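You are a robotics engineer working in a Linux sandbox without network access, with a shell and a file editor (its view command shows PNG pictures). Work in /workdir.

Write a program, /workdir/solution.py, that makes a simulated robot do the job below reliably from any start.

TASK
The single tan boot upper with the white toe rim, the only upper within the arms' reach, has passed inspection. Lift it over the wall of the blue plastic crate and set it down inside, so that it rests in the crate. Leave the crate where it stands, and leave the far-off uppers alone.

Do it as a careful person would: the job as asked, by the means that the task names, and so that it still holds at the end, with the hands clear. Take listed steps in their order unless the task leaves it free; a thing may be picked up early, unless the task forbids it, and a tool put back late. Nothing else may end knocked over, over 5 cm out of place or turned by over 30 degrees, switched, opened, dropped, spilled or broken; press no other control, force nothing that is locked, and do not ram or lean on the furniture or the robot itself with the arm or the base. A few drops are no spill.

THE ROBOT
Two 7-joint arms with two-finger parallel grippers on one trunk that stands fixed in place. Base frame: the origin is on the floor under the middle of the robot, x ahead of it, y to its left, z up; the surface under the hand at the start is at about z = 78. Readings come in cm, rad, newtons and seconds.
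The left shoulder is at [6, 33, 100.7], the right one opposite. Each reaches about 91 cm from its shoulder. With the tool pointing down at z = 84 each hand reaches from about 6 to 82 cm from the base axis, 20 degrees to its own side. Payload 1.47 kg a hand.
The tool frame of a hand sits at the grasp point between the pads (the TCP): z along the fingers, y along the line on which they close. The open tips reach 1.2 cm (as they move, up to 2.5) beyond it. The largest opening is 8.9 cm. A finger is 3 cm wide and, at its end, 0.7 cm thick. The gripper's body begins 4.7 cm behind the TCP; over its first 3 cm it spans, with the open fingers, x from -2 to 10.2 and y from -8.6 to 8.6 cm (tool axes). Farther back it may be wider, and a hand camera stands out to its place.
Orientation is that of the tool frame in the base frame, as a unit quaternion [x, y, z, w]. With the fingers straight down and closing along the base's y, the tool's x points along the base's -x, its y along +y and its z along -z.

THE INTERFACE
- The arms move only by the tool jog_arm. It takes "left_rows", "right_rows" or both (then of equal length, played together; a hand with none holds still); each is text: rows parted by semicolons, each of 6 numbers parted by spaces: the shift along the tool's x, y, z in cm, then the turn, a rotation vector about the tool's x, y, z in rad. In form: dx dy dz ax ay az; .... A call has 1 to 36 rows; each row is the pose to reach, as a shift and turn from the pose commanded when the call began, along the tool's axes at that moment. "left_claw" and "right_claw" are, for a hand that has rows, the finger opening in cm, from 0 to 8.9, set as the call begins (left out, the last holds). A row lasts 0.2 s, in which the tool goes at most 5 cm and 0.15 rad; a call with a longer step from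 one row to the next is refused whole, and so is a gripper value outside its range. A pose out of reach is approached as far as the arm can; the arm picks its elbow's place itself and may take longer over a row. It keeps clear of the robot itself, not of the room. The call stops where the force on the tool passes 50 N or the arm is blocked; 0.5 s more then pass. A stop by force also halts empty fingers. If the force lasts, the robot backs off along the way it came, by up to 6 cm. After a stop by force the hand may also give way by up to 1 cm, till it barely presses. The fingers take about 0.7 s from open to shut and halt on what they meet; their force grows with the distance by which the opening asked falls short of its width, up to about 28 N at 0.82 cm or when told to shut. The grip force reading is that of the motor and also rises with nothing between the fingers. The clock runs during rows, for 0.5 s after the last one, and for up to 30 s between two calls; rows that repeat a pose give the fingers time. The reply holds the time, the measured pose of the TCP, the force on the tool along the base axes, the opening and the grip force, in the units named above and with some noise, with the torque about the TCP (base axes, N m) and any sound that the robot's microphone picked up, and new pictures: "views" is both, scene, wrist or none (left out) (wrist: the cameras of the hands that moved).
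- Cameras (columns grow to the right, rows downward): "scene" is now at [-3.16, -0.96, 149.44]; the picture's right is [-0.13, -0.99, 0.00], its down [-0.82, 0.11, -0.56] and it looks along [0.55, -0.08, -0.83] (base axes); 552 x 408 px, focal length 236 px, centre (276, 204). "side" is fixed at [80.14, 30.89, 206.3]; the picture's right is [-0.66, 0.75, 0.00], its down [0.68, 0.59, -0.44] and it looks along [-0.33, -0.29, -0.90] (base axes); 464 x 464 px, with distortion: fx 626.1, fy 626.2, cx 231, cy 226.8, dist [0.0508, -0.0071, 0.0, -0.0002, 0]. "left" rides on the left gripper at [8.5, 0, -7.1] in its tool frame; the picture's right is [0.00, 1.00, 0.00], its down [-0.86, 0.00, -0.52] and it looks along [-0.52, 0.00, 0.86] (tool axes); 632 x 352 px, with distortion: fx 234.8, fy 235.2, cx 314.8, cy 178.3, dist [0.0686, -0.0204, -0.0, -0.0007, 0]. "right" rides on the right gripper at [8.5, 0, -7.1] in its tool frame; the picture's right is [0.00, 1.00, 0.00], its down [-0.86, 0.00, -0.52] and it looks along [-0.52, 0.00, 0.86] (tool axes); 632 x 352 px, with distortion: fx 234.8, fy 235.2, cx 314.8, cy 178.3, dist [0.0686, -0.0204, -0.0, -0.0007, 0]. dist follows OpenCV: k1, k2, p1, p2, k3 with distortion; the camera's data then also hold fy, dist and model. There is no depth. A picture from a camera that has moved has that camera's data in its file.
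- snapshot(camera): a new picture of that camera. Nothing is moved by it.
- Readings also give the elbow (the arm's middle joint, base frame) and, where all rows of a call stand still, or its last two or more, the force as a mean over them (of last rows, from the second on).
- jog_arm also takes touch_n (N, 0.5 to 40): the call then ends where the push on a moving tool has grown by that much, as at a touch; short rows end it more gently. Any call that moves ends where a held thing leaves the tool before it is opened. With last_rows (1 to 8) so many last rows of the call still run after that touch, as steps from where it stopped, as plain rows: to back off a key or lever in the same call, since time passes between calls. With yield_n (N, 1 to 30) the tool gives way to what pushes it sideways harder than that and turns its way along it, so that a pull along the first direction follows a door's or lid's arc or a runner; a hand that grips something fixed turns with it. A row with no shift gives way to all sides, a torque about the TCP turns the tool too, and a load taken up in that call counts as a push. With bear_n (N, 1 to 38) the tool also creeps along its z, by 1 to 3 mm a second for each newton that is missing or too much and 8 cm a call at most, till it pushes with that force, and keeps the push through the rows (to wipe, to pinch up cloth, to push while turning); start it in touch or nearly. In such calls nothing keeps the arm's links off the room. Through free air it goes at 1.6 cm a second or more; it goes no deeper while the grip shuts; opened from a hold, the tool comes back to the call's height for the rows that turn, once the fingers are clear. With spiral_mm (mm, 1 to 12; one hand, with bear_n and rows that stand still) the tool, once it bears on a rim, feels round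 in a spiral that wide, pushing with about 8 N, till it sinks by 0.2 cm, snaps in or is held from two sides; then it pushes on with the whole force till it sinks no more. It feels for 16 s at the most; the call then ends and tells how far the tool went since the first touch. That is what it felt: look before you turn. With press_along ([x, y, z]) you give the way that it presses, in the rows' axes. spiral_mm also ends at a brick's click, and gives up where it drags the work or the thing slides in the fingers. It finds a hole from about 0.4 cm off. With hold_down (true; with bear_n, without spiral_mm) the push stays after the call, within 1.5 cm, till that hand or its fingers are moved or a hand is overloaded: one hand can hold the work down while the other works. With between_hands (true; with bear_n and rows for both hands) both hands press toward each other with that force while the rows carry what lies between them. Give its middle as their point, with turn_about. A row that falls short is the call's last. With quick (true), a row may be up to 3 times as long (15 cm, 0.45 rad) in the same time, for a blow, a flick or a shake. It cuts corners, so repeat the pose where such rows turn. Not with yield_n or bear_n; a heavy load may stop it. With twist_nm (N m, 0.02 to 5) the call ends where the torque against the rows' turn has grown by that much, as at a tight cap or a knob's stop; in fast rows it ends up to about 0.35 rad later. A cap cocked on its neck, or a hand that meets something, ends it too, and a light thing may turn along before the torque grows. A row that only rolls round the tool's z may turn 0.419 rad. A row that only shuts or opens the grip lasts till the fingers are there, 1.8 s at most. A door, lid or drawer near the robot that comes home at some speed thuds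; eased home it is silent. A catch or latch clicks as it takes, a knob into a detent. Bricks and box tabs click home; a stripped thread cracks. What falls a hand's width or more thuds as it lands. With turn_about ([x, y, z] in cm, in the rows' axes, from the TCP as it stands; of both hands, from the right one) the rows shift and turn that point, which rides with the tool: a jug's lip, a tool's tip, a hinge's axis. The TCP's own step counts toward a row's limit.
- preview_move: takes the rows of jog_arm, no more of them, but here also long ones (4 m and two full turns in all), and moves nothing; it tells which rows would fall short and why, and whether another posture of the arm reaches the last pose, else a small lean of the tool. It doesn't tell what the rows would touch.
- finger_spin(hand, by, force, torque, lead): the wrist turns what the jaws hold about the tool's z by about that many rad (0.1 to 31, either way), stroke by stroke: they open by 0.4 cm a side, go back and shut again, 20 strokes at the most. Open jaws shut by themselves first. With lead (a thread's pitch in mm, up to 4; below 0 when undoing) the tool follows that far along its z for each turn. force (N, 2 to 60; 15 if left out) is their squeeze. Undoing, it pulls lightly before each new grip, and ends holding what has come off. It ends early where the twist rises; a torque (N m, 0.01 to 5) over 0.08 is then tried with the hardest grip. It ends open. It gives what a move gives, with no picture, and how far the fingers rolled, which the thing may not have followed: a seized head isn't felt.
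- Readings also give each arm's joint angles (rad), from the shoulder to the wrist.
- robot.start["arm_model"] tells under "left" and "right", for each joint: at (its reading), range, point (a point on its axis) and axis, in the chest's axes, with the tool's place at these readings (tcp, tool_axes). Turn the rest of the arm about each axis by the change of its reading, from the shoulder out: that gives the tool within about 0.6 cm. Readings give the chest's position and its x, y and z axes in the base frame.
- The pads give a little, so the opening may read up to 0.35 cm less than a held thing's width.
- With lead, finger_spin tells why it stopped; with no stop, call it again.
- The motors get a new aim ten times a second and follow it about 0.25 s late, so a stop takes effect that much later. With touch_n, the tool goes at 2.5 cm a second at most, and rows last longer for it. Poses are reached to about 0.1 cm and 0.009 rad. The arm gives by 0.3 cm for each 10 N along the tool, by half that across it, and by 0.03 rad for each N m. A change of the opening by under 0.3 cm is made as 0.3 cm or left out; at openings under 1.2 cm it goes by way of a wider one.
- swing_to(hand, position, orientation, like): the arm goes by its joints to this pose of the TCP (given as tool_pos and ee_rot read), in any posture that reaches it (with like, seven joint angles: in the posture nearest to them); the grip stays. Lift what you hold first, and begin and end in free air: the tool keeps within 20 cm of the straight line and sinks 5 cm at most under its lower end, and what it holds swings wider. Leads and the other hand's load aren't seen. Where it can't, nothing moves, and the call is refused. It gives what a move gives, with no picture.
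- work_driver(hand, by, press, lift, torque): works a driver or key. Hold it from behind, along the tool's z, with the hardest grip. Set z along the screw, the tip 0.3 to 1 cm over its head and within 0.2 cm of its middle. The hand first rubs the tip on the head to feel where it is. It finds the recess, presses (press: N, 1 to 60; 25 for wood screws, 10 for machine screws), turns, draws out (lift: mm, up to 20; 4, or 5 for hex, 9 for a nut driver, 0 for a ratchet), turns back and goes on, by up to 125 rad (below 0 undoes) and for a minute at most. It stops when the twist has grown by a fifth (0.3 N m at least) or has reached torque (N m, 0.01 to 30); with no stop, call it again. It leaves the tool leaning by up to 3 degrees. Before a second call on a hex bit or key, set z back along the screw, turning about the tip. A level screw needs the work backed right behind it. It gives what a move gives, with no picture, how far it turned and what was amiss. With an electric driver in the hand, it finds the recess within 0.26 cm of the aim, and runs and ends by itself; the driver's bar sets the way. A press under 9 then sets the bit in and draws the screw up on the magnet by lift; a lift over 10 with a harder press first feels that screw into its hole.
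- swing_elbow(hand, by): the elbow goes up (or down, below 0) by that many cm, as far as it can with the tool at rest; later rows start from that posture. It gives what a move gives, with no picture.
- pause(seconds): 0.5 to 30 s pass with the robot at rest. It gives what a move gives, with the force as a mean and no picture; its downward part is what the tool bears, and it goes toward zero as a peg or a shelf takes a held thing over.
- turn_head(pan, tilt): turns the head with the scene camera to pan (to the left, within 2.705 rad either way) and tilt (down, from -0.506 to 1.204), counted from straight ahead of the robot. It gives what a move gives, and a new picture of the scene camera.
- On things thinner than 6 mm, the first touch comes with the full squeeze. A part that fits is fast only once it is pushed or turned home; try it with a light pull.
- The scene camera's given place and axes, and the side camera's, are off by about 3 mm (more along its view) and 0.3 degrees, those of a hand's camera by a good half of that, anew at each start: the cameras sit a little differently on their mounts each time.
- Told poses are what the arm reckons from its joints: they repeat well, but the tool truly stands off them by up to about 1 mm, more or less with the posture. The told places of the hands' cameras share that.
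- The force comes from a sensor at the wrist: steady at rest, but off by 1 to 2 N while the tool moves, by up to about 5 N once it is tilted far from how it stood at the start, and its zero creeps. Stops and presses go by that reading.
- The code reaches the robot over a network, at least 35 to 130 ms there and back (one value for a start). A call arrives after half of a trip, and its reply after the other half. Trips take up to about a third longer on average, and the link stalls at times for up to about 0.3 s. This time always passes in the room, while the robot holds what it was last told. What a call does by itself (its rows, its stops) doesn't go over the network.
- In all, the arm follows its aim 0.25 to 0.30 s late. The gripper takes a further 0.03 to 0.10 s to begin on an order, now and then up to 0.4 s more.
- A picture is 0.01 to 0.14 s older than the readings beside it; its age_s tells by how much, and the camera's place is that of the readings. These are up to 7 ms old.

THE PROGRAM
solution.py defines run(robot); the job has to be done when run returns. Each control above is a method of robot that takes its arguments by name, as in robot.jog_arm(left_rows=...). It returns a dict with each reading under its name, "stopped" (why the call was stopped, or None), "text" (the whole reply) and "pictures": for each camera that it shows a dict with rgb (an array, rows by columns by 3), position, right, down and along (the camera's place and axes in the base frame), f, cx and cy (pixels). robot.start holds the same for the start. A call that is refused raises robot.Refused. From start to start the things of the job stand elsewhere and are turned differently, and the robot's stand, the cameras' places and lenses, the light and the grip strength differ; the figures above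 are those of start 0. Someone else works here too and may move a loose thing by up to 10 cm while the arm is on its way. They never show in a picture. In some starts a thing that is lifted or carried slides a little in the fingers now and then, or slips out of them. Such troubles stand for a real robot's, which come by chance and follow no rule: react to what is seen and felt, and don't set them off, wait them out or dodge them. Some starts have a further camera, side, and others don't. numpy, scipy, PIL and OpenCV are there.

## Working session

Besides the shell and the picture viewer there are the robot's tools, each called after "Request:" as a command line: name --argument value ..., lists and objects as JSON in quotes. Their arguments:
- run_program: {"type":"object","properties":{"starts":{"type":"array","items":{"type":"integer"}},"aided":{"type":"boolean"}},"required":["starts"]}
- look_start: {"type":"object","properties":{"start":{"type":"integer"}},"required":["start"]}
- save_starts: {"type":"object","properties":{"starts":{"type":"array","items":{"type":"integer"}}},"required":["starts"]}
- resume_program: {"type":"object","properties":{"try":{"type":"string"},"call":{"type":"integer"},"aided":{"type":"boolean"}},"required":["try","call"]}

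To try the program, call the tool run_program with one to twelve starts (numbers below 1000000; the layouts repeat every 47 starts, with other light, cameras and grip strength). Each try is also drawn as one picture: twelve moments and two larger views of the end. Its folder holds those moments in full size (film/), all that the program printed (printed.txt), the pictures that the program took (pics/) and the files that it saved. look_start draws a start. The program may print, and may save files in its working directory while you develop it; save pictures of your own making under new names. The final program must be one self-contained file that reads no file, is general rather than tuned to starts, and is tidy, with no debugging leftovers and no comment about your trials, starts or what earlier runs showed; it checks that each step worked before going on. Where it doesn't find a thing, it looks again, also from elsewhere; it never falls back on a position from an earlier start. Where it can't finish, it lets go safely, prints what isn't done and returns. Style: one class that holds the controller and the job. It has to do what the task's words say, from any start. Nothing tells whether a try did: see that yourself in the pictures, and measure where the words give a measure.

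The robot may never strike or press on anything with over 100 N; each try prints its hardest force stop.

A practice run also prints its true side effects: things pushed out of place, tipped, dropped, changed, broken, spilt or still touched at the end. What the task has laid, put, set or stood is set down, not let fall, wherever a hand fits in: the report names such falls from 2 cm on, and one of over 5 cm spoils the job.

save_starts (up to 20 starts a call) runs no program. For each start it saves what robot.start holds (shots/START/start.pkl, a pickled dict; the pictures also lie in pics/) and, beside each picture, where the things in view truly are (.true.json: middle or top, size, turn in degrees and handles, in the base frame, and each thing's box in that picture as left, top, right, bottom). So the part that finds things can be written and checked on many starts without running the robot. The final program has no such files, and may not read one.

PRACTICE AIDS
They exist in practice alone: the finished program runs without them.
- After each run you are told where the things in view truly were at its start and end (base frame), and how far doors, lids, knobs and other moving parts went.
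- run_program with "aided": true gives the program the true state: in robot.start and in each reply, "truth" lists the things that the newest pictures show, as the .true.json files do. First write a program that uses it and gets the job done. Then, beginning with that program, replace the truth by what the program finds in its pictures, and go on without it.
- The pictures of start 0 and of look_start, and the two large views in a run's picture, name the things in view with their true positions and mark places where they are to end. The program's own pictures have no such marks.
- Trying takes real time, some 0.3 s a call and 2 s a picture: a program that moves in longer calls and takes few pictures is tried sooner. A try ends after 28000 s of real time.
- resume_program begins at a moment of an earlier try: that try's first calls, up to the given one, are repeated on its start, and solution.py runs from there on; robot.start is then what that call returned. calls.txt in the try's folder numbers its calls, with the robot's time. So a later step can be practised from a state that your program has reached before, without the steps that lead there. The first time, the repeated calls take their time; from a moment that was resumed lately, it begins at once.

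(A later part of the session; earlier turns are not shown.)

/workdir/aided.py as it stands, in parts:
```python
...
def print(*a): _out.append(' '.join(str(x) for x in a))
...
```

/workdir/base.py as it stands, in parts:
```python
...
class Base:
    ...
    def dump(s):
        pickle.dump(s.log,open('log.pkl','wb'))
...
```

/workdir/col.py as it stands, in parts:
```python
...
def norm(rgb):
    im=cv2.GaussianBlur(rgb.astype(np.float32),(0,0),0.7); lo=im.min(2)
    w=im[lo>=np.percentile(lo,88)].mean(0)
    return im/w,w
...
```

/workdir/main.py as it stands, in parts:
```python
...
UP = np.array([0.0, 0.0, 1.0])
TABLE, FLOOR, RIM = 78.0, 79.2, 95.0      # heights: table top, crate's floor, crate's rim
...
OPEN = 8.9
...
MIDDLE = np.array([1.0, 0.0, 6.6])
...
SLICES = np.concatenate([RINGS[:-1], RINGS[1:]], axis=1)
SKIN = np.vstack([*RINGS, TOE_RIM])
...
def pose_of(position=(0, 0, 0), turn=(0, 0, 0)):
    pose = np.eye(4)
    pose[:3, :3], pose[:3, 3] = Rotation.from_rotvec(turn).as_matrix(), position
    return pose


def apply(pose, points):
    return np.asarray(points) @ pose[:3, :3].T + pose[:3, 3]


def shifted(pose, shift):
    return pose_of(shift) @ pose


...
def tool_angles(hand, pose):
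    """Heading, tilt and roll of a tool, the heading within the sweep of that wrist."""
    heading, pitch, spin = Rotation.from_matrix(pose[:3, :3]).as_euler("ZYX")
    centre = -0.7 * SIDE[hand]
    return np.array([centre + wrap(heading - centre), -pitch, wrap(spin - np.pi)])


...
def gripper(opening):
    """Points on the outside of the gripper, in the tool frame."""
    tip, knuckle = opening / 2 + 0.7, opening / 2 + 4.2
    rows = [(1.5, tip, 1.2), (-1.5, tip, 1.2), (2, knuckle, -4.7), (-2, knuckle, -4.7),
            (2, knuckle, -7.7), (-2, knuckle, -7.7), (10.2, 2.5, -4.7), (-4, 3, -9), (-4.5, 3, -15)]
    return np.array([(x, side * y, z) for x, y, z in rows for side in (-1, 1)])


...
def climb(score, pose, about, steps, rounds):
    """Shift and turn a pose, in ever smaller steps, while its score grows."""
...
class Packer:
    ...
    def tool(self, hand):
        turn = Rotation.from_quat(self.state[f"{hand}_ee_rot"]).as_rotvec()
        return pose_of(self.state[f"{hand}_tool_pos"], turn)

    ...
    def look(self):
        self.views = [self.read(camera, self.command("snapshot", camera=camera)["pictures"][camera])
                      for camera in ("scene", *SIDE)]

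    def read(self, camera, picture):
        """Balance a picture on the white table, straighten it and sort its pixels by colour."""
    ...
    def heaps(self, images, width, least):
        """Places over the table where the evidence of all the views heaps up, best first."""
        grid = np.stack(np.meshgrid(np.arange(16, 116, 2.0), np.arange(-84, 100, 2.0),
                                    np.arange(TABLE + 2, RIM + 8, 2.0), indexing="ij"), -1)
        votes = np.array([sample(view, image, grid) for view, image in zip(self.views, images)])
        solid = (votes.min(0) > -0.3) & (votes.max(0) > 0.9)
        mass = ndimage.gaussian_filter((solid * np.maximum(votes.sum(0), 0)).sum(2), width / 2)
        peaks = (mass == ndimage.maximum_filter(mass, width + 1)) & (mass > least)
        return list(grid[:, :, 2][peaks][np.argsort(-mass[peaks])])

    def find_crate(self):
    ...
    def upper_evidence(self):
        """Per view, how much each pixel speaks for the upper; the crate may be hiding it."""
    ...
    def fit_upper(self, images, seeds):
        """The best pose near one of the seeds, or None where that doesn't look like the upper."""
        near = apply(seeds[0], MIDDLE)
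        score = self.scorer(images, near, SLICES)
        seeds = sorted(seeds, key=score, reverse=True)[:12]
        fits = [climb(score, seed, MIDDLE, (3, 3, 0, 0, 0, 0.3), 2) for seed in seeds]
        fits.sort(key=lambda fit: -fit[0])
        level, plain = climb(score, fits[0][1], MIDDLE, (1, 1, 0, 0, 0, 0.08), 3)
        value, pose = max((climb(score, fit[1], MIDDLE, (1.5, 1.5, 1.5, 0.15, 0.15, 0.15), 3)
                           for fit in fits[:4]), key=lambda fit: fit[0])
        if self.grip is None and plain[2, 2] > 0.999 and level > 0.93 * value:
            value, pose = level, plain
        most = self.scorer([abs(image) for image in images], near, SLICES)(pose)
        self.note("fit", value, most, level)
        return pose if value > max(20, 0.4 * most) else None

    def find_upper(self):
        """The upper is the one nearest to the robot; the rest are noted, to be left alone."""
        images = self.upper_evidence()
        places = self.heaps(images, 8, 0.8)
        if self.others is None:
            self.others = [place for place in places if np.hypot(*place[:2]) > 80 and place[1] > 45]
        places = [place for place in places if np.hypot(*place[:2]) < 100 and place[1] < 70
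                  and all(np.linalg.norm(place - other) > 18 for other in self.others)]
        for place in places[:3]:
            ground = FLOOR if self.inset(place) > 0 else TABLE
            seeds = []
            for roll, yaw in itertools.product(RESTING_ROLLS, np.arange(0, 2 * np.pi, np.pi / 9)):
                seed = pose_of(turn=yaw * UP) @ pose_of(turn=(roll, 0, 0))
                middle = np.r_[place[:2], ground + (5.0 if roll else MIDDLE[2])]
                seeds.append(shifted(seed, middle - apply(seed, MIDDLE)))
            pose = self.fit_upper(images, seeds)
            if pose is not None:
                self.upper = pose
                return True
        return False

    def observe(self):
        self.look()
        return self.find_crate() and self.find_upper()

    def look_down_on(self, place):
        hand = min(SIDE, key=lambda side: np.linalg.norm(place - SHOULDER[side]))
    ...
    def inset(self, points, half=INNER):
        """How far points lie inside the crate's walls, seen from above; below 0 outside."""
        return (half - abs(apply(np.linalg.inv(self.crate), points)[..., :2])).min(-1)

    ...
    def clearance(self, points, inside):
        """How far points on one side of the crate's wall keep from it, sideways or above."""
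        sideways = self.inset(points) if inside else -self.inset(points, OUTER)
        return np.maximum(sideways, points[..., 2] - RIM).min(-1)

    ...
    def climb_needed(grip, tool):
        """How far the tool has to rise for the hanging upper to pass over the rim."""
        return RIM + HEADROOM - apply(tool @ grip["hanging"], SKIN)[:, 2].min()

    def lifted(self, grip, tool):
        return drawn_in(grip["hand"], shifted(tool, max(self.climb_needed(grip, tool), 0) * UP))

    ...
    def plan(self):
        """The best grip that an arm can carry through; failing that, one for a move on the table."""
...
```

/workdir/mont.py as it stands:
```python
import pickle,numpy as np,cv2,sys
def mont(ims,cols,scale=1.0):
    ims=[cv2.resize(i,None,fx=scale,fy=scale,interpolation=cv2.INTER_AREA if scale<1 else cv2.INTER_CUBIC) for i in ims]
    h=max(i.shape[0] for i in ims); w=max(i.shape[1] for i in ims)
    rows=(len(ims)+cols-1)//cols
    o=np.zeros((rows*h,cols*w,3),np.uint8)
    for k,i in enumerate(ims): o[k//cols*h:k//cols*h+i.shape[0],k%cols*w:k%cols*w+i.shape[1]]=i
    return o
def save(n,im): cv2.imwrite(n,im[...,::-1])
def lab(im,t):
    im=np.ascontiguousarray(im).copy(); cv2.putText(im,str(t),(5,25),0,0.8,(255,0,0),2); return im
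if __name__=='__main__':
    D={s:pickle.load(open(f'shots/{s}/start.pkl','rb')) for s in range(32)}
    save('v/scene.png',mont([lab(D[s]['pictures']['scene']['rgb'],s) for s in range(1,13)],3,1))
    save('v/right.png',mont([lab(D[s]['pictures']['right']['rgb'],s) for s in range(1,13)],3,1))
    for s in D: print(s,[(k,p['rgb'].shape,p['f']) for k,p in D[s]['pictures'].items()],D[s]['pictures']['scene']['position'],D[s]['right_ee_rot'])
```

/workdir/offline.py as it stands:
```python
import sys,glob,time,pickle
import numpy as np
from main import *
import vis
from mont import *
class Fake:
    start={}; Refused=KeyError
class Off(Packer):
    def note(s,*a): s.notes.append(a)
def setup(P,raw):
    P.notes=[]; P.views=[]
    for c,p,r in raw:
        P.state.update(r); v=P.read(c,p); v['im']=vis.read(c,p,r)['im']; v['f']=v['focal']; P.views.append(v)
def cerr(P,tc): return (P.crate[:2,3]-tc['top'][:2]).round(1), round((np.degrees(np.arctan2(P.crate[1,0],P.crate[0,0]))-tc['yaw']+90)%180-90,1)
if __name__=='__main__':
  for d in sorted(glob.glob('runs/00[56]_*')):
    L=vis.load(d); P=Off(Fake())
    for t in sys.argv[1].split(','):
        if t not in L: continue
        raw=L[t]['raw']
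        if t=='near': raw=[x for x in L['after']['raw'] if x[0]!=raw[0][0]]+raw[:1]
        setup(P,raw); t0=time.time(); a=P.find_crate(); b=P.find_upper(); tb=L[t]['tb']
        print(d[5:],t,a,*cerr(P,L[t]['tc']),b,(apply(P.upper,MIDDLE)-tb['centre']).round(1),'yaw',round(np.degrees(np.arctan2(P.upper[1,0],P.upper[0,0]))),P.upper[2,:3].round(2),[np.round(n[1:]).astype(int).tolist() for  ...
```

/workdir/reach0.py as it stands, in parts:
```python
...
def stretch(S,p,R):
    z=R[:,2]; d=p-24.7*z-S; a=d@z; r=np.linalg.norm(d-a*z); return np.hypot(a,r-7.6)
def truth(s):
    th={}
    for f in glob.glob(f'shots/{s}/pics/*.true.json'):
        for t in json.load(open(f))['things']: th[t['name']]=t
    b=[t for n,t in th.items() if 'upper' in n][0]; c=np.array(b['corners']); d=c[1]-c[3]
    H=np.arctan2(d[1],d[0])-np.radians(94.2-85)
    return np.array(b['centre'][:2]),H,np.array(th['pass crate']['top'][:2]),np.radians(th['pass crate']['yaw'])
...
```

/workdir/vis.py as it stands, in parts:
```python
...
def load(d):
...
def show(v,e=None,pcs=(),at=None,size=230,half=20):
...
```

View /workdir/start0/pics/000_scene.png

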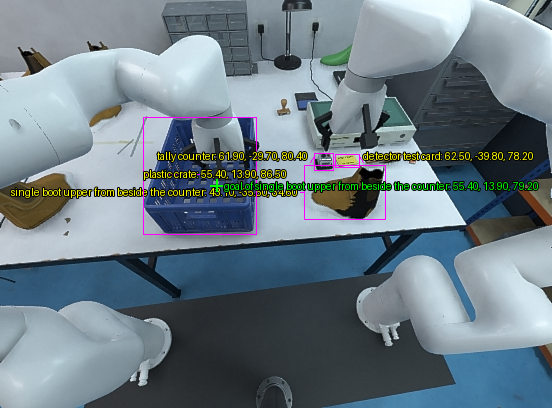

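```bash
cd /workdir && python3 - <<'E'
import re
s=open('main.py').read()
s=s.replace('''        self.look()
        return self.find_crate() and self.find_upper()
''','''        self.look()
        self.find_crate()
        return self.crate is not None and self.find_upper()
''')
s=s.replace("np.arange(16, 116, 2.0), np.arange(-84, 100, 2.0)","np.arange(24, 116, 2.0), np.arange(-64, 100, 2.0)")
open('main.py','w').write(s)
E
python3 offline.py survey,view2,end,after 2>&1 | cut -c1-200
```

```text
005_start1 survey True [0.2 0.1] 0.3 True [-0.1  0.2  0. ] yaw 77 [0. 0. 1.] [[207, 221, 207]]  0.2s 3
005_start1 view2 True [-0.   0.1] 0.3 True [0.2 0.2 0. ] yaw 77 [0. 0. 1.] [[157, 204, 157]]  0.3s 3
005_start1 end True [ 0.2 -0.1] 0.3 True [ 0.5 -0.6  0. ] yaw 42 [0. 0. 1.] [[128, 149, 128]] in 0.2s 3
005_start20 survey True [-0.  0.] -0.8 True [-0.3  0.1  0. ] yaw 76 [0. 0. 1.] [[199, 214, 199]]  0.2s 4
005_start20 view2 True [-0.  0.] 0.0 True [-0.3  0.1  0. ] yaw 76 [0. 0. 1.] [[171, 206, 171]]  0.2s 4
005_start20 end True [-0.3 -0.2] 0.0 True [ 0.3 -0.1  0. ] yaw 61 [0. 0. 1.] [[119, 158, 119]] in 0.2s 4
005_start3 survey True [0. 0.] -0.7 True [-0.   0.1  0. ] yaw 79 [0. 0. 1.] [[200, 217, 200]]  0.2s 4
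005_start3 view2 False [0. 0.] -0.7 True [-0.  -0.1  0. ] yaw 78 [0. 0. 1.] [[160, 185, 160]]  0.2s 4
005_start3 end True [ 0.  -0.2] -1.6 True [0.8 0.4 0. ] yaw 125 [0. 0. 1.] [[119, 166, 119]] in 0.3s 4
005_start31 survey True [ 0.  -0.2] -0.9 True [-0.3  0.1  0. ] yaw 88 [0. 0. 1.] [[221, 233, 221]]  0.2s 2
005_start31 view2 False [ 0.  -0.2] -0.9 True [0.2 0.1 0. ] yaw 91 [0. 0. 1.] [[180, 204, 180]]  0.2s 2
005_start31 end True [ 0.2 -0.2] -0.9 True [-1.4  1.6  3.8] yaw -26 [ 0. -0.  1.] [[108, 170, 98]]  0.3s 2
005_start7 survey True [0.1 0.5] 0.6 True [0.2 0.1 0. ] yaw 83 [0. 0. 1.] [[215, 230, 215]]  0.2s 3
005_start7 view2 False [0.1 0.5] 0.6 True [0.4 0.1 0. ] yaw 86 [0. 0. 1.] [[168, 194, 168]]  0.2s 3
005_start7 end True [ 0.4 -0. ] -0.3 True [0.6 0.2 0. ] yaw 123 [0. 0. 1.] [[122, 167, 122]] in 0.3s 3
005_start8 survey True [-0.1 -0.1] -0.0 True [0.2 0.3 0. ] yaw 84 [0. 0. 1.] [[208, 227, 208]]  0.2s 3
005_start8 view2 False [-0.1 -0.1] -0.0 True [0.2 0.3 0. ] yaw 83 [0. 0. 1.] [[162, 192, 162]]  0.2s 3
005_start8 end True [0.4 0.1] -1.0 True [-3.1  0.9  0. ] yaw -2 [0. 0. 1.] [[115, 166, 115]] in 0.3s 3
006_start11 survey True [0.  0.2] -0.0 True [0.  0.1 0. ] yaw 89 [0. 0. 1.] [[164, 185, 164]]  0.2s 3
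006_start11 view2 True [0.2 0.2] 0.8 True [-0.   0.1  0. ] yaw 88 [0. 0. 1.] [[149, 184, 149]]  0.3s 3
006_start11 after True [ 0.  -0.1] -0.0 True [-0.6  1.1 -0.1] yaw -22 [ 0.02  0.95 -0.32] [[95, 135, 94]]  0.2s 3
006_start14 survey True [0.2 0.6] 0.8 True [0.2 0.2 0. ] yaw 74 [0. 0. 1.] [[197, 218, 197]]  0.2s 4
006_start14 view2 True [0.2 0.3] 0.8 True [0.2 0.5 0. ] yaw 74 [0. 0. 1.] [[168, 202, 168]]  0.3s 4
006_start14 after True [0.2 0.6] 0.8 False [ 12.  -10.2  78. ] yaw 74 [0. 0. 1.] []  0.1s 4
006_start17 survey True [-0.3  0.2] 0.4 True [-0.3  0.3  0. ] yaw 79 [0. 0. 1.] [[194, 201, 194]]  0.2s 3
006_start17 view2 False [-0.3  0.2] 0.4 True [-0.1  0.1  0. ] yaw 79 [0. 0. 1.] [[165, 185, 165]]  0.2s 3
006_start17 after True [-0.1  0.2] 0.4 True [-0.2  0.2  0. ] yaw 126 [0. 0. 1.] [[202, 209, 202]]  0.2s 3
006_start2 survey True [0.3 0.1] 1.1 True [ 0.2 -0.2  0. ] yaw 86 [0. 0. 1.] [[182, 195, 182]]  0.3s 4
006_start2 view2 True [0.1 0.1] 1.1 True [ 0.2 -0.2  0. ] yaw 85 [0. 0. 1.] [[161, 191, 161]]  0.2s 4
006_start2 after True [ 0.3 -0.2] 1.1 True [-0.2  0.4 -0. ] yaw -32 [-0.17  0.91 -0.38] [[116, 144, 113]]  0.3s 4
006_start21 survey True [-0.   0.1] 1.0 True [ 0.2 -0.3  0. ] yaw 79 [0. 0. 1.] [[179, 198, 179]]  0.3s 3
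006_start21 view2 False [-0.   0.1] 1.0 True [-0. -0.  0.] yaw 78 [0. 0. 1.] [[160, 184, 160]]  0.3s 3
006_start21 after True [-0.5  0.1] 1.0 True [0.4 0.6 0.2] yaw 177 [-0.07 -0.96 -0.28] [[148, 193, 147]]  0.2s 3
006_start26 survey True [-0.6  0.1] 0.2 True [-0.2  0.2  0. ] yaw 88 [0. 0. 1.] [[195, 205, 195]]  0.3s 2
006_start26 view2 True [-0.6  0.1] 0.2 True [-0.2  0.2  0. ] yaw 85 [0. 0. 1.] [[173, 194, 173]]  0.3s 2
006_start26 after True [-0.6  0.1] 0.2 True [-0.5  0.6 -0.4] yaw -23 [-0.08  0.96 -0.28] [[111, 140, 109]]  0.3s 2
006_start5 survey True [-0.1  0.1] 0.5 True [-0.3  0.5  0. ] yaw 78 [0. 0. 1.] [[195, 209, 195]]  0.3s 4
006_start5 view2 True [0.2 0.1] 0.5 True [0.1 0.2 0. ] yaw 81 [0. 0. 1.] [[169, 196, 169]]  0.3s 4
006_start5 after True [-0.3  0.1] 1.4 True [-0.   0.4  0.6] yaw 175 [-0.11 -0.96 -0.24] [[164, 198, 162]]  0.2s 4
006_start9 survey True [0.5 0.3] -0.4 True [0.4 0.1 0. ] yaw 82 [0. 0. 1.] [[172, 186, 172]]  0.3s 3
006_start9 view2 True [0.7 0.3] -0.4 True [0.4 0.1 0. ] yaw 83 [0. 0. 1.] [[150, 182, 150]]  0.3s 3
006_start9 after True [0.5 0.3] -0.4 True [ 0.9 -0.1  1. ] yaw -7 [-0.19 -0.94 -0.28] [[60, 120, 59]] in 0.3s 3
```

```bash
cd /workdir && cat > dbg.py <<'E'
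import sys
from offline import *
ims=[]
for d,t in [('005_start31','end'),('005_start8','end'),('005_start3','view2')]:
    L=vis.load('runs/'+d); P=Off(Fake()); setup(P,L['survey']['raw']); P.find_crate(); P.find_upper()
    setup(P,L[t]['raw']); P.find_crate(); P.find_upper(); ev=P.upper_evidence()
    at=np.array(L[t]['tb']['centre'])
    for v,e in zip(P.views,ev):
        ims.append(vis.show(v,None,[apply(P.upper,SLICES)],at,220,22))
    for v,e in zip(P.views,ev):
        ims.append(vis.show(v,e,[apply(P.upper,SLICES)],at,220,22))
    print(L[t]['tb'])
save('v/dbg.png',mont(ims,6))
E
python3 dbg.py
```

```text
{'name': 'single boot upper from beside the counter', 'centre': [75.3, 29.7, 85.8], 'corners': [[84.1, 27.0, 79.3], [66.1, 41.6, 79.3], [60.0, 36.5, 79.3], [73.6, 21.3, 79.3]], 'top_z': 96.8}
{'name': 'single boot upper from beside the counter', 'centre': [70.1, 32.4, 85.8], 'corners': [[79.1, 34.2, 79.3], [57.8, 39.2, 79.3], [53.4, 31.2, 79.3], [72.6, 24.2, 79.3]], 'top_z': 96.8}
{'name': 'single boot upper from beside the counter', 'centre': [50.5, -33.1, 84.6], 'corners': [[59.6, -25.7, 78.1], [50.5, -16.3, 78.1], [42.1, -35.0, 78.1], [51.7, -42.1, 78.1]], 'top_z': 95.6}
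```

View /workdir/v/dbg.png

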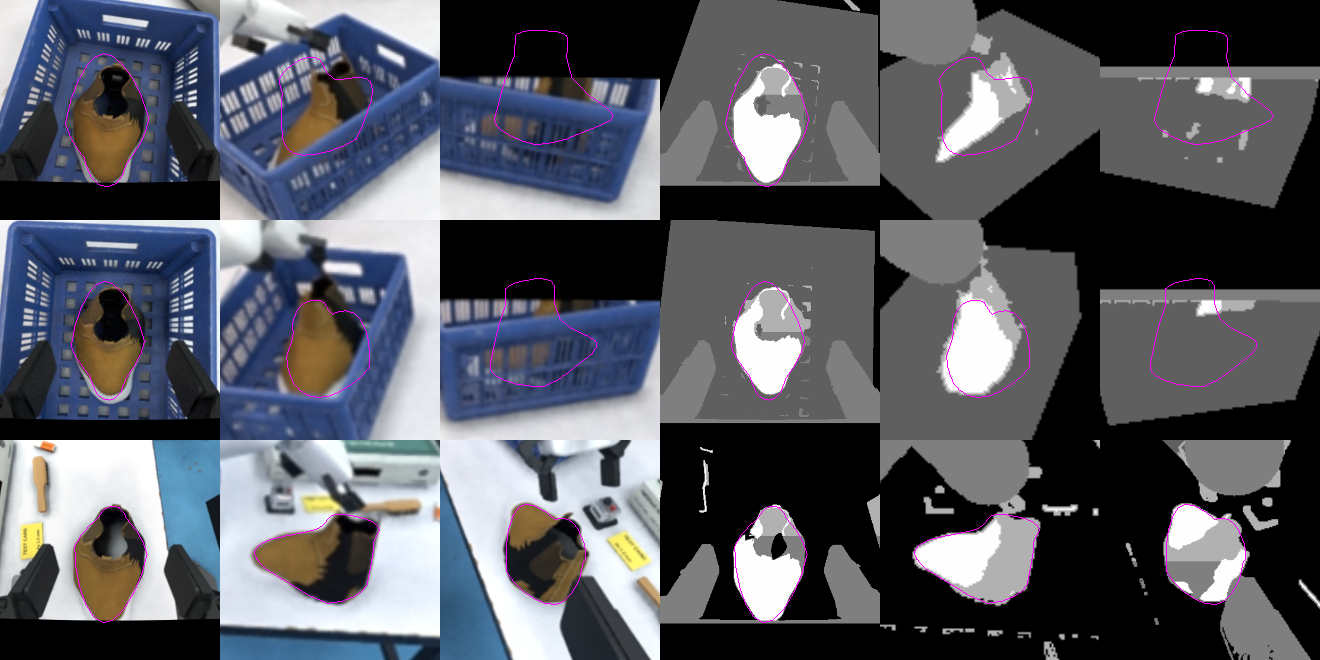

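```bash
cd /workdir && python3 - <<'E'
s=open('main.py').read()
s=s.replace('''        seeds = sorted(seeds, key=score, reverse=True)[:12]
        fits = [climb(score, seed, MIDDLE, (3, 3, 0, 0, 0, 0.3), 2) for seed in seeds]
''','''        fits = [climb(score, seed, MIDDLE, (3, 3, 0, 0, 0, 0.3), 2) for seed in seeds]
''')
s=s.replace("np.arange(0, 2 * np.pi, np.pi / 9)):\n                seed","np.arange(0, 2 * np.pi, np.pi / 6)):\n                seed")
open('main.py','w').write(s)
E
python3 offline.py end,after 2>&1 | cut -c1-200
```

```text
005_start1 end True [0.5 0.1] -0.1 True [ 0.5 -0.4  0. ] yaw 41 [0. 0. 1.] [[128, 149, 128]] in 0.5s 3
005_start20 end True [-0.  -0.2] 0.4 True [0.1 0.1 0. ] yaw 58 [0. 0. 1.] [[119, 158, 119]] in 0.5s 4
005_start3 end True [ 0.  -0.2] -1.6 True [0.5 0.4 0. ] yaw 123 [0. 0. 1.] [[119, 166, 119]] in 0.5s 1
005_start31 end True [ 0.2 -0.2] -0.7 True [0.5 0.  0. ] yaw 145 [0. 0. 1.] [[113, 166, 113]] in 0.6s 0
005_start7 end True [0.1 0.2] -0.5 True [0.6 0.4 0. ] yaw 124 [0. 0. 1.] [[123, 168, 123]] in 0.5s 3
005_start8 end True [0.4 0.1] -1.0 True [0.2 1.1 0. ] yaw 180 [0. 0. 1.] [[122, 166, 122]] in 0.5s 1
006_start11 after True [ 0.  -0.1] -0.0 True [-0.6  1.1 -0.1] yaw -21 [ 0.02  0.95 -0.32] [[95, 135, 94]]  0.4s 3
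Traceback (most recent call last):
  File "/workdir/offline.py", line 23, in <module>
    print(d[5:],t,a,*cerr(P,L[t]['tc']),b,(apply(P.upper,MIDDLE)-tb['centre']).round(1),'yaw',round(np.degrees(np.arctan2(P.upper[1,0],P.upper[0,0]))),P.upper[2,:3].round(2),[np.round(n[1:]).astype(in
                                           ~~~~~^^^^^^^^^^^^^^^^
  File "/workdir/main.py", line 62, in apply
    return np.asarray(points) @ pose[:3, :3].T + pose[:3, 3]
                                ~~~~^^^^^^^^
TypeError: 'NoneType' object is not subscriptable
```

```bash
cd /workdir && cat > plantest.py <<'E'
import sys,time
from offline import *
import reach0
class PT(Off):
    def workable(s,g): return True
def place(P,s,db=(0,0),dc=(0,0)):
    bc,H,cc,cy=reach0.truth(s); H-=np.radians(5)
    u=pose_of(turn=H*UP); P.upper=shifted(u,np.r_[bc+db,TABLE+MIDDLE[2]]-apply(u,MIDDLE)); P.crate=pose_of(np.r_[cc+dc,0],cy*UP); P.notes=[]
def desc(P,g):
    h=g['hand']; a=np.degrees(tool_angles(h,g['tool'])).round(); go=g['goal']; b=np.degrees(tool_angles(h,go)).round()
    top=P.lifted(g,g['tool']); ab=shifted(go,P.climb_needed(g,go)*UP)
    ins=[P.inset(apply(go@g[k],SKIN)).min().round(1) for k in ('resting','hanging')]
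    return f"{h} st={g['staging']} cost {g['cost']:.1f} tot {P.notes[-1][1]:.1f} ang {a} -> {b} at {go[:3,3].round()} stretch {[round(float(stretch(h,p[:3,3],p))) for p in (g['hover'],g['tool'],top,ab,go)]} pulled {np.linalg.norm((top-g['tool'])[:2,3]):.0f} ins {ins[0]} {ins[1]} gap {P.clearance(apply(go,gripper(OPEN)),True):.1f} topz {top[2,3]:.0f}"
if __name__=='__main__':
  for s in range(32):
    P=PT(Fake()); place(P,s); t=time.time()
    try: g=P.plan(); print(s,desc(P,g),'%.1fs'%(time.time()-t))
    except Exception as e: print(s,'FAIL',repr(e))
E
python3 plantest.py
```

```text
0 right st=False cost 0.6 tot 0.7 ang [80. 36.  0.] -> [ 9. 36.  0.] at [50. 15. 92.] stretch [39, 33, 46, 56, 49] pulled 0 ins 3.9 3.9 gap 3.7 topz 114 0.5s
1 right st=False cost 0.7 tot 0.8 ang [78. 46.  0.] -> [31. 46.  0.] at [59. 20. 92.] stretch [40, 36, 46, 58, 52] pulled 0 ins 4.0 4.0 gap 3.3 topz 114 0.8s
2 left st=False cost 0.8 tot 1.1 ang [-95.  46.   0.] -> [11. 46.  0.] at [78. 16. 92.] stretch [58, 58, 62, 58, 52] pulled 2 ins 3.7 3.9 gap 3.6 topz 114 1.4s
3 left st=False cost 2.9 tot 3.6 ang [-102.   46.   11.] -> [-80.  46.  11.] at [72.  6. 92.] stretch [59, 59, 62, 59, 53] pulled 3 ins 3.4 3.4 gap 1.9 topz 114 1.3s
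4 right st=False cost 0.7 tot 2.1 ang [76. 46. -0.] -> [14. 46. -0.] at [71.  9. 92.] stretch [39, 34, 44, 61, 55] pulled 0 ins 3.3 3.3 gap 2.5 topz 114 1.3s
5 left st=False cost 0.4 tot 3.1 ang [-100.   46.   -0.] -> [38. 46.  0.] at [76. 22. 92.] stretch [55, 55, 61, 60, 54] pulled 0 ins 2.1 2.1 gap 2.8 topz 114 1.4s
6 left st=False cost 0.7 tot 1.5 ang [-99.  46.  -0.] -> [ 6. 46.  0.] at [56. 29. 92.] stretch [58, 57, 61, 37, 27] pulled 2 ins 3.3 3.3 gap 2.6 topz 114 1.3s
7 left st=False cost 0.3 tot 0.5 ang [-95.  46.   0.] -> [-58.  46.   0.] at [58. 29. 92.] stretch [54, 54, 60, 46, 38] pulled 0 ins 3.9 3.9 gap 2.4 topz 114 1.3s
8 left st=False cost 0.3 tot 0.3 ang [-96.  36.  -0.] -> [ 1. 36. -0.] at [70. 32. 92.] stretch [56, 55, 61, 52, 44] pulled 1 ins 4.1 4.1 gap 3.1 topz 114 1.0s
9 left st=False cost 1.1 tot 1.1 ang [-97.  46.  -0.] -> [-23.  46.   0.] at [72.  7. 92.] stretch [59, 59, 62, 54, 48] pulled 3 ins 4.1 4.1 gap 3.1 topz 114 1.2s
10 right st=False cost 0.6 tot 0.9 ang [79. 46.  0.] -> [-10.  46.   0.] at [58.  9. 92.] stretch [41, 37, 46, 57, 50] pulled 0 ins 3.5 3.5 gap 2.9 topz 114 0.6s
11 left st=False cost 0.5 tot 0.7 ang [-91.  46.  -0.] -> [-71.  46.   0.] at [57. 22. 92.] stretch [56, 56, 61, 48, 39] pulled 1 ins 4.0 4.0 gap 2.5 topz 114 1.0s
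12 left st=False cost 0.3 tot 0.6 ang [-91.  46.   0.] -> [57. 46.  0.] at [58. 29. 92.] stretch [56, 56, 62, 48, 40] pulled 0 ins 3.7 3.7 gap 3.5 topz 114 0.8s
13 left st=False cost 0.3 tot 0.4 ang [-93.  36.   0.] -> [24. 36.  0.] at [55. 22. 92.] stretch [57, 55, 62, 44, 34] pulled 1 ins 4.1 4.1 gap 3.6 topz 114 0.5s
14 left st=False cost 2.7 tot 2.7 ang [-104.   46.   -0.] -> [-39.  46.   0.] at [70. -2. 92.] stretch [62, 62, 62, 56, 50] pulled 6 ins 3.9 3.9 gap 2.4 topz 114 1.4s
15 right st=False cost 0.7 tot 0.8 ang [79. 46.  0.] -> [88. 46.  0.] at [52. 16. 92.] stretch [38, 33, 44, 55, 49] pulled 0 ins 3.7 3.7 gap 3.3 topz 114 0.7s
16 left st=False cost 0.2 tot 0.2 ang [-92.  36.  -0.] -> [-14.  36.   0.] at [58. 23. 92.] stretch [54, 53, 60, 43, 33] pulled 0 ins 4.0 4.0 gap 2.7 topz 114 0.7s
17 left st=False cost 0.4 tot 0.4 ang [-99.  46.  -0.] -> [-26.  46.   0.] at [70. 20. 92.] stretch [56, 56, 62, 50, 43] pulled 0 ins 3.9 3.9 gap 2.4 topz 114 1.6s
18 left st=False cost 1.0 tot 3.0 ang [-97.  46.  -0.] -> [-70.  46.   0.] at [73.  7. 92.] stretch [59, 59, 62, 61, 55] pulled 3 ins 3.0 3.0 gap 2.7 topz 114 1.5s
19 left st=False cost 1.2 tot 3.2 ang [-92.  46.   0.] -> [-80.  46.   0.] at [70. 20. 92.] stretch [59, 59, 61, 61, 54] pulled 4 ins 3.0 3.0 gap 2.8 topz 114 1.4s
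20 left st=False cost 3.1 tot 6.9 ang [-103.   46.   11.] -> [-55.  46.  11.] at [78. -1. 92.] stretch [59, 60, 61, 62, 57] pulled 4 ins 2.1 2.1 gap 1.9 topz 114 1.3s
21 left st=False cost 1.5 tot 1.5 ang [-102.   46.    0.] -> [-10.  46.   0.] at [66. 20. 92.] stretch [60, 60, 62, 46, 39] pulled 4 ins 4.0 4.0 gap 2.6 topz 114 1.3s
22 left st=False cost 1.3 tot 1.6 ang [-94.  46.   0.] -> [-1. 46.  0.] at [79. 15. 92.] stretch [59, 59, 61, 58, 53] pulled 4 ins 3.7 3.9 gap 3.6 topz 114 1.6s
23 left st=False cost 0.3 tot 0.6 ang [-92.  46.   0.] -> [69. 46.  0.] at [61. 30. 92.] stretch [55, 55, 61, 53, 46] pulled 0 ins 4.1 4.1 gap 3.5 topz 114 0.9s
24 left st=False cost 2.6 tot 2.7 ang [-103.   46.   -0.] -> [-55.  46.   0.] at [63.  8. 92.] stretch [62, 62, 62, 49, 42] pulled 6 ins 4.0 4.0 gap 2.6 topz 114 1.5s
25 right st=False cost 0.5 tot 0.5 ang [81. 36.  0.] -> [17. 36.  0.] at [63.  0. 92.] stretch [43, 38, 49, 54, 46] pulled 0 ins 3.9 3.9 gap 3.6 topz 114 0.5s
26 left st=False cost 0.3 tot 0.4 ang [-91.  46.  -0.] -> [16. 46.  0.] at [54. 22. 92.] stretch [54, 54, 60, 38, 29] pulled 0 ins 4.0 4.0 gap 2.5 topz 114 0.5s
27 right st=False cost 0.6 tot 0.6 ang [77. 36.  0.] -> [55. 36.  0.] at [61.  1. 92.] stretch [40, 34, 46, 54, 46] pulled 0 ins 4.0 4.0 gap 3.9 topz 114 0.7s
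28 right st=False cost 0.6 tot 1.2 ang [80. 46.  0.] -> [62. 46.  0.] at [66. 11. 92.] stretch [38, 33, 44, 59, 53] pulled 0 ins 3.4 3.4 gap 2.3 topz 114 1.4s
29 right st=False cost 0.5 tot 0.6 ang [77. 36.  0.] -> [87. 36.  0.] at [52.  9. 92.] stretch [41, 36, 47, 55, 47] pulled 0 ins 4.0 4.0 gap 3.8 topz 114 0.6s
30 left st=False cost 0.3 tot 0.4 ang [-92.  46.  -0.] -> [13. 46. -0.] at [64. 22. 92.] stretch [55, 55, 61, 46, 38] pulled 0 ins 4.1 4.1 gap 3.6 topz 114 1.0s
31 left st=False cost 0.4 tot 0.4 ang [-91.  46.   0.] -> [-25.  46.   0.] at [77. 28. 92.] stretch [55, 55, 61, 55, 49] pulled 0 ins 4.0 4.0 gap 2.5 topz 114 1.5s
```

```bash
cd /workdir && cat > devtail.py <<'E'


import pickle, traceback
np.set_printoptions(precision=1, suppress=True, linewidth=200)
def brief(x):
    if isinstance(x, dict): return f"{x['hand']} open{x['opening']} {brief(x['tool'])} -> {brief(x['goal']) if x.get('goal') is not None else None}"
    if isinstance(x, np.ndarray) and x.shape == (4, 4):
        return f"{x[:3,3]} ypr{Rotation.from_matrix(x[:3,:3]).as_euler('ZYX',degrees=True).round()}"
    if isinstance(x, float): return f"{x:.1f}"
    return str(x)
class Dev(Packer):
    def __init__(s, robot):
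        super().__init__(robot); s.f = open('log.txt', 'w'); s.pk = []; s.n = 0; s.calls = 0
    def note(s, *a):
        print('   ', *[brief(x) for x in a], file=s.f, flush=True)
    def command(s, name, **k):
        try: r = super().command(name, **k)
        except RuntimeError as e:
            s.note('REFUSED', e); raise
        s.calls += 1
        if name == 'snapshot':
            c = k['camera']; s.n += c == 'scene'
            s.pk.append((f'L{s.n}', c, r['pictures'][c], {a: b for a, b in s.state.items() if a not in ('pictures', 'arm_model')}))
        elif name == 'preview_move':
            if 'every row' not in r['text']: s.note('preview', r['text'])
        else:
            h = 'left' if ('left_rows' in k or k.get('hand') == 'left') else 'right'
            print(f"#{s.calls} t{r['t']:.0f} {name} {h} {np.array(r[h+'_tool_pos'])} {np.degrees(tool_angles(h, s.tool(h))).round()} F{np.array(r[h+'_contact_force'])} op {r[h+'_opening']} {r['stopped'] or ''} {r.get('sound') or ''}", file=s.f, flush=True)
        return r
    def observe(s):
        ok = super().observe()
        s.note(f'L{s.n} observe', ok, 'crate', s.crate, 'upper', s.upper, apply(s.upper, MIDDLE) if s.upper is not None else None); return ok
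for nm in 'search approach pick_up check_load carry_to_crate set_down let_go recover look_down_on'.split():
    def mk(nm):
        def f(s, *a, **k):
            print('==', nm, file=s.f, flush=True); return getattr(Packer, nm)(s, *a, **k)
        return f
    setattr(Dev, nm, mk(nm))
def run(robot):
    d = Dev(robot)
    try: d.run()
    except Exception: traceback.print_exc()
    finally: pickle.dump(d.pk, open('log.pkl', 'wb'))
E
cat > mk.sh <<'E'
#!/bin/sh
cd /workdir && cat main.py devtail.py $1 > solution.py
E
chmod +x mk.sh && ./mk.sh && python3 -c "import solution"
```

```text
(no output)
```

Request:
run_program --starts '[0,2,4,20]'

```text
start 0: the program ran to its end; ended at 67 s after 42 calls; force stops 0; side effects: none; picture: runs/007_start0/film.png
truly, at the start (base frame, cm): single boot upper from beside the counter middle [43.1, -35.5, 84.6]; pass crate top [55.4, 13.9, 79.2], turned 174.0 degrees; plastic crate middle [55.4, 13.9, 86.5], turned 174.0 degrees; count key middle [61.9, -28.9, 83.1], slid to -0.0 (shut 0.0, open 0.5); zero key middle [61.8, -30.9, 83.1], slid to -0.0 (shut 0.0, open 0.5); tally counter middle [61.9, -29.7, 80.4], turned -92.0 degrees; detector test card middle [62.5, -39.8, 78.2], turned -86.0 degrees
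truly, at the end (base frame, cm): single boot upper from beside the counter middle [51.3, 15.4, 85.8]; pass crate top [55.4, 13.9, 79.2], turned 174.0 degrees; plastic crate middle [55.4, 13.9, 86.5], turned 174.0 degrees
truly, parts that move: count key slides from 0 (shut) to 5 (open) mm: -0 at the start, -0 to -0 on the way, -0 at the end; zero key slides from 0 (shut) to 5 (open) mm: -0 at the start, -0 to -0 on the way, -0 at the end; detector power key slides from 0 (shut) to 2 (open) mm: -0 at the start, -0 to -0 on the way, -0 at the end
Done: the upper rests in the crate.

start 2: the program ran to its end; ended at 76 s after 41 calls; force stops 0; side effects: none; picture: runs/007_start2/film.png
truly, at the start (base frame, cm): single boot upper from beside the counter middle [48.8, -30.3, 84.6]; pass crate top [73.9, 15.7, 79.2], turned -169.0 degrees; count key middle [66.9, -22.1, 83.1], slid to -0.0 (shut 0.0, open 0.5); zero key middle [67.0, -24.1, 83.1], slid to -0.0 (shut 0.0, open 0.5); tally counter middle [67.0, -22.9, 80.4], turned -87.0 degrees
truly, at the end (base frame, cm): single boot upper from beside the counter middle [76.4, 15.3, 85.8]; pass crate top [73.9, 15.7, 79.2], turned -169.0 degrees; plastic crate middle [73.9, 15.7, 86.5], turned -169.0 degrees
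truly, parts that move: count key slides from 0 (shut) to 5 (open) mm: -0 at the start, -0 to -0 on the way, -0 at the end; zero key slides from 0 (shut) to 5 (open) mm: -0 at the start, -0 to -0 on the way, -0 at the end; detector power key slides from 0 (shut) to 2 (open) mm: -0 at the start, -0 to -0 on the way, -0 at the end
Done: the upper rests in the crate.

start 4: the program ran to its end; ended at 70 s after 42 calls; force stops 0; side effects: none; picture: runs/007_start4/film.png
truly, at the start (base frame, cm): single boot upper from beside the counter middle [46.9, -32.7, 84.6]; pass crate top [76.7, 8.0, 79.2], turned -7.0 degrees; count key middle [66.1, -27.5, 83.1], slid to -0.0 (shut 0.0, open 0.5); zero key middle [65.9, -29.5, 83.1], slid to -0.0 (shut 0.0, open 0.5); tally counter middle [66.0, -28.3, 80.4], turned -96.0 degrees; detector test card middle [65.9, -38.4, 78.2], turned -90.0 degrees
truly, at the end (base frame, cm): single boot upper from beside the counter middle [72.5, 9.0, 85.8]; pass crate top [76.7, 8.0, 79.2], turned -7.0 degrees; plastic crate middle [76.7, 8.0, 86.5], turned -7.0 degrees
truly, parts that move: count key slides from 0 (shut) to 5 (open) mm: -0 at the start, -0 to -0 on the way, -0 at the end; zero key slides from 0 (shut) to 5 (open) mm: -0 at the start, -0 to -0 on the way, -0 at the end; detector power key slides from 0 (shut) to 2 (open) mm: -0 at the start, -0 to -0 on the way, -0 at the end
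Done: the upper rests in the crate.

start 20: the program ran to its end; ended at 74 s after 43 calls; force stops 0; side effects: none; picture: runs/007_start20/film.png
truly, at the start (base frame, cm): single boot upper from beside the counter middle [46.3, -36.6, 84.6]; pass crate top [77.3, 1.7, 79.2], turned -82.0 degrees; zero key middle [65.2, -32.9, 83.1], slid to -0.0 (shut 0.0, open 0.5); count key middle [65.4, -31.0, 83.1], slid to -0.0 (shut 0.0, open 0.5); tally counter middle [65.3, -31.8, 80.4], turned -95.0 degrees; detector test card middle [65.4, -41.8, 78.2], turned -89.0 degrees; plastic crate middle [77.3, 1.7, 86.5], turned -82.0 degrees; suede brush middle [62.2, -56.1, 79.4], turned -87.0 degrees; eraser middle [61.6, -69.1, 78.6], turned -25.0 degrees
truly, at the end (base frame, cm): single boot upper from beside the counter middle [77.5, -0.4, 85.8]; pass crate top [77.3, 1.7, 79.2], turned -82.0 degrees; plastic crate middle [77.3, 1.7, 86.5], turned -82.0 degrees; count key middle [65.4, -31.0, 83.1], slid to -0.0 (shut 0.0, open 0.5)
truly, parts that move: zero key slides from 0 (shut) to 5 (open) mm: -0 at the start, -0 to -0 on the way, -0 at the end; count key slides from 0 (shut) to 5 (open) mm: -0 at the start, -0 to -0 on the way, -0 at the end; detector power key slides from 0 (shut) to 2 (open) mm: -0 at the start, -0 to -0 on the way, -0 at the end
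Done: the upper rests in the crate.
```

```bash
cd /workdir && cat runs/007_start20/log.txt; cat runs/007_start0/log.txt | tail -32
```

```text
== search
#1 t1 jog_arm left [ 46.1   3.  108. ] [-180.   -0.    0.] F[ 0.  -0.1 -0.1] op 8.88  
#2 t8 jog_arm left [ 26.   46.  122.1] [-51.  77.   0.] F[-0.1  0.5 -0.2] op 8.88  
#3 t9 jog_arm right [ 44.6 -37.  108. ] [180.  -0.   0.] F[ 0.  -0.2  0.1] op 8.88  
#4 t15 jog_arm right [ 26. -46. 122.] [51. 77.  1.] F[-1.1  0.4 -1.4] op 8.88  
#5 t16 turn_head right [ 25.9 -46.  122. ] [51. 77.  0.] F[-1.2  0.1 -1. ] op 8.88  
    fit 186.2 203.3 186.2
    L1 observe True crate [77.2  2.   0. ] ypr[98.  0.  0.] upper [ 45.8 -37.5  78. ] ypr[77.  0.  0.] [ 46.  -36.5  84.6]
== approach
    plan 6.7 left open8.9 [ 45.7 -37.9  91.2] ypr[-103.  -46. -169.] -> [77.8 -0.3 92.4] ypr[ -55.  -46. -169.]
#10 t24 jog_arm left [ 45.5 -34.9 101.9] [-103.   46.   11.] F[-0.4  0.1  0.2] op 8.88  
    fit 156.0 180.3 156.0
    L2 observe True crate [77.2  2.   0. ] ypr[98.  0.  0.] upper [ 45.7 -37.7  78. ] ypr[75.  0.  0.] [ 46.  -36.8  84.6]
#14 t28 jog_arm left [ 45.6 -35.9  99.2] [-103.   46.   11.] F[-0.8  0.2  0. ] op 8.88  
#15 t32 jog_arm left [ 45.7 -38.   91.2] [-104.   46.   12.] F[-0.7  0.3  0.5] op 8.88  
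== pick_up
    fit 71.0 94.0 71.0
    L3 observe True crate [77.2  2.2  0. ] ypr[98.  0.  0.] upper [ 45.6 -37.7  78. ] ypr[69.  0.  0.] [ 46.  -36.7  84.6]
    between [-0.1  0.   0. ]
#19 t36 jog_arm left [ 45.6 -38.   91.2] [-104.   45.   12.] F[-0.5  0.1  1.1] op 0.45  
#20 t37 jog_arm left [ 45.7 -38.1  97.1] [-103.   46.   11.] F[-0.5  0.  -1.4] op 0.45  
#21 t40 jog_arm left [ 43.7 -34.6 113.9] [-103.   46.   11.] F[-0.3  0.4 -1.2] op 0.45  
== check_load
    fit 91.7 128.8 87.1
    hang [ 46.3 -35.9 100.7] ypr[75. -0. -6.]
== carry_to_crate
    berth 2.6 [77.4 -0.4 92.4] ypr[ -60.  -46. -169.]
#25 t45 jog_arm left [ 77.3  -0.3 112.4] [-60.  46.  12.] F[-0.3  0.6 -0.9] op 0.4  
== check_load
    fit 93.1 119.7 92.6
    hang [78.   2.7 99.6] ypr[132. -17.  -9.]
    berth 2.9 [77.9 -2.  92.4] ypr[ -65.  -46. -169.]
#29 t46 jog_arm left [ 77.9  -2.  113.5] [-64.  45.  11.] F[-0.4  0.6 -1. ] op 0.4  
== set_down
#30 t54 jog_arm left [78.  -2.2 95.4] [-65.  46.  11.] F[-0.3  0.5 -1. ] op 0.4  
#31 t57 jog_arm left [77.9 -2.  93.2] [-66.  46.  12.] F[-0.7  0.4  2.6] op 0.4 stopped in row 8 (left hand): the force on the tool changed by as much as was asked; the commanded pose now lies on the row's line, as far along as the tool got 
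== let_go
#32 t59 jog_arm left [77.9 -2.  93. ] [-65.  46.  11.] F[-0.3  0.4  0.1] op 8.85  
#33 t61 jog_arm left [ 75.9   0.2 103.7] [-65.  46.  12.] F[-0.2  0.4 -0.1] op 8.85  
== search
#34 t62 jog_arm left [ 76.    0.2 108. ] [-65.  46.  12.] F[-0.3  0.4 -0.3] op 8.85  
#35 t66 jog_arm left [ 25.9  46.  121.8] [-51.  77.  -0.] F[-0.5  0.5 -0.1] op 8.85  
#36 t68 turn_head right [ 26. -46. 122.] [51. 77.  0.] F[-1.3  0.2 -1.2] op 8.88  
    fit 64.8 130.1 64.6
    L6 observe True crate [77.2  2.   0. ] ypr[98.  0.  0.] upper [79.8 -5.3 86.1] ypr[103.   8.  99.] [86. -3. 85.]
== look_down_on
#40 t73 jog_arm right [ 76.6  -6.5 116.1] [21. 46.  0.] F[-1.2 -0.2 -0.4] op 8.88  
    fit 107.7 141.9 107.7
    L7 observe True crate [77.5  1.7  0. ] ypr[98.  0.  0.] upper [78.2 -1.1 79.2] ypr[120.   0.   0.] [77.8 -0.2 85.8]
    L3 observe True crate [55.2 14.   0. ] ypr[-7.  0.  0.] upper [ 42.8 -36.5  78. ] ypr[80.  0.  0.] [ 43.  -35.5  84.6]
    between [ 0.  -0.3  0. ]
#18 t30 jog_arm right [ 42.7 -36.5  91.2] [77. 36.  0.] F[0.  0.1 2. ] op 0.52  
#19 t32 jog_arm right [ 42.7 -36.7  97.2] [78. 35.  0.] F[-0.2 -0.1 -0.2] op 0.4  
#20 t34 jog_arm right [ 42.7 -36.5 113.7] [78. 36. -0.] F[-0.4  0.  -0.4] op 0.4  
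== check_load
    fit 154.8 206.4 152.4
    hang [ 44.2 -37.5 100.5] ypr[67.  0. -5.]
== carry_to_crate
    berth 0.1 [49.9 15.4 92.4] ypr[  6. -36. 180.]
#24 t40 jog_arm right [ 50.   15.4 112.4] [ 6. 36.  0.] F[ 0.1 -0.3  0. ] op 0.4  
== check_load
    fit 123.0 138.7 121.5
    hang [49.6 14.  99.5] ypr[-15.  -4.  -6.]
    berth 0.1 [49.8 15.2 92.4] ypr[  6. -36. 180.]
#28 t42 jog_arm right [ 49.8  15.2 111.9] [ 6. 36.  0.] F[-0.1 -0.2 -0.4] op 0.4  
== set_down
#29 t49 jog_arm right [49.8 15.1 95.3] [ 6. 36.  0.] F[ 0.  -0.4 -0.5] op 0.4  
#30 t52 jog_arm right [49.8 15.2 93. ] [ 6. 36.  0.] F[-0.1 -0.1  2.3] op 0.4 stopped in row 7 (right hand): the force on the tool changed by as much as was asked; the commanded pose now lies on the row's line, as far along as the tool got 
== let_go
#31 t54 jog_arm right [49.8 15.2 92.8] [ 6. 35.  0.] F[-0.2 -0.2  0.6] op 8.87  
#32 t56 jog_arm right [ 47.5  15.  104.2] [ 6. 35. -0.] F[ 0.  -0.3  0.7] op 8.87  
== search
#33 t57 jog_arm right [ 47.5  15.  107.9] [ 6. 35.  0.] F[-0.1 -0.3  0.6] op 8.87  
#34 t61 jog_arm right [ 25.7 -46.  122.1] [53. 78. -1.] F[-0.1 -0.2  1.1] op 8.87  
#35 t62 turn_head right [ 25.8 -45.9 122.1] [53. 77. -1.] F[ 0.1 -0.3  1.5] op 8.87  
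    fit 107.7 146.0 107.7
    L6 observe True crate [55. 14.  0.] ypr[-7.  0.  0.] upper [50.  15.1 79.2] ypr[9. 0. 0.] [51.  15.2 85.8]
== look_down_on
#39 t67 jog_arm left [ 41.7  19.  116.1] [-22.  46.   0.] F[-1.2  0.5 -0.5] op 8.87  
    fit 120.4 147.8 120.4
    L7 observe True crate [55.2 14.   0. ] ypr[-6.  0.  0.] upper [50.  15.4 79.2] ypr[6. 0. 0.] [51.  15.5 85.8]
```

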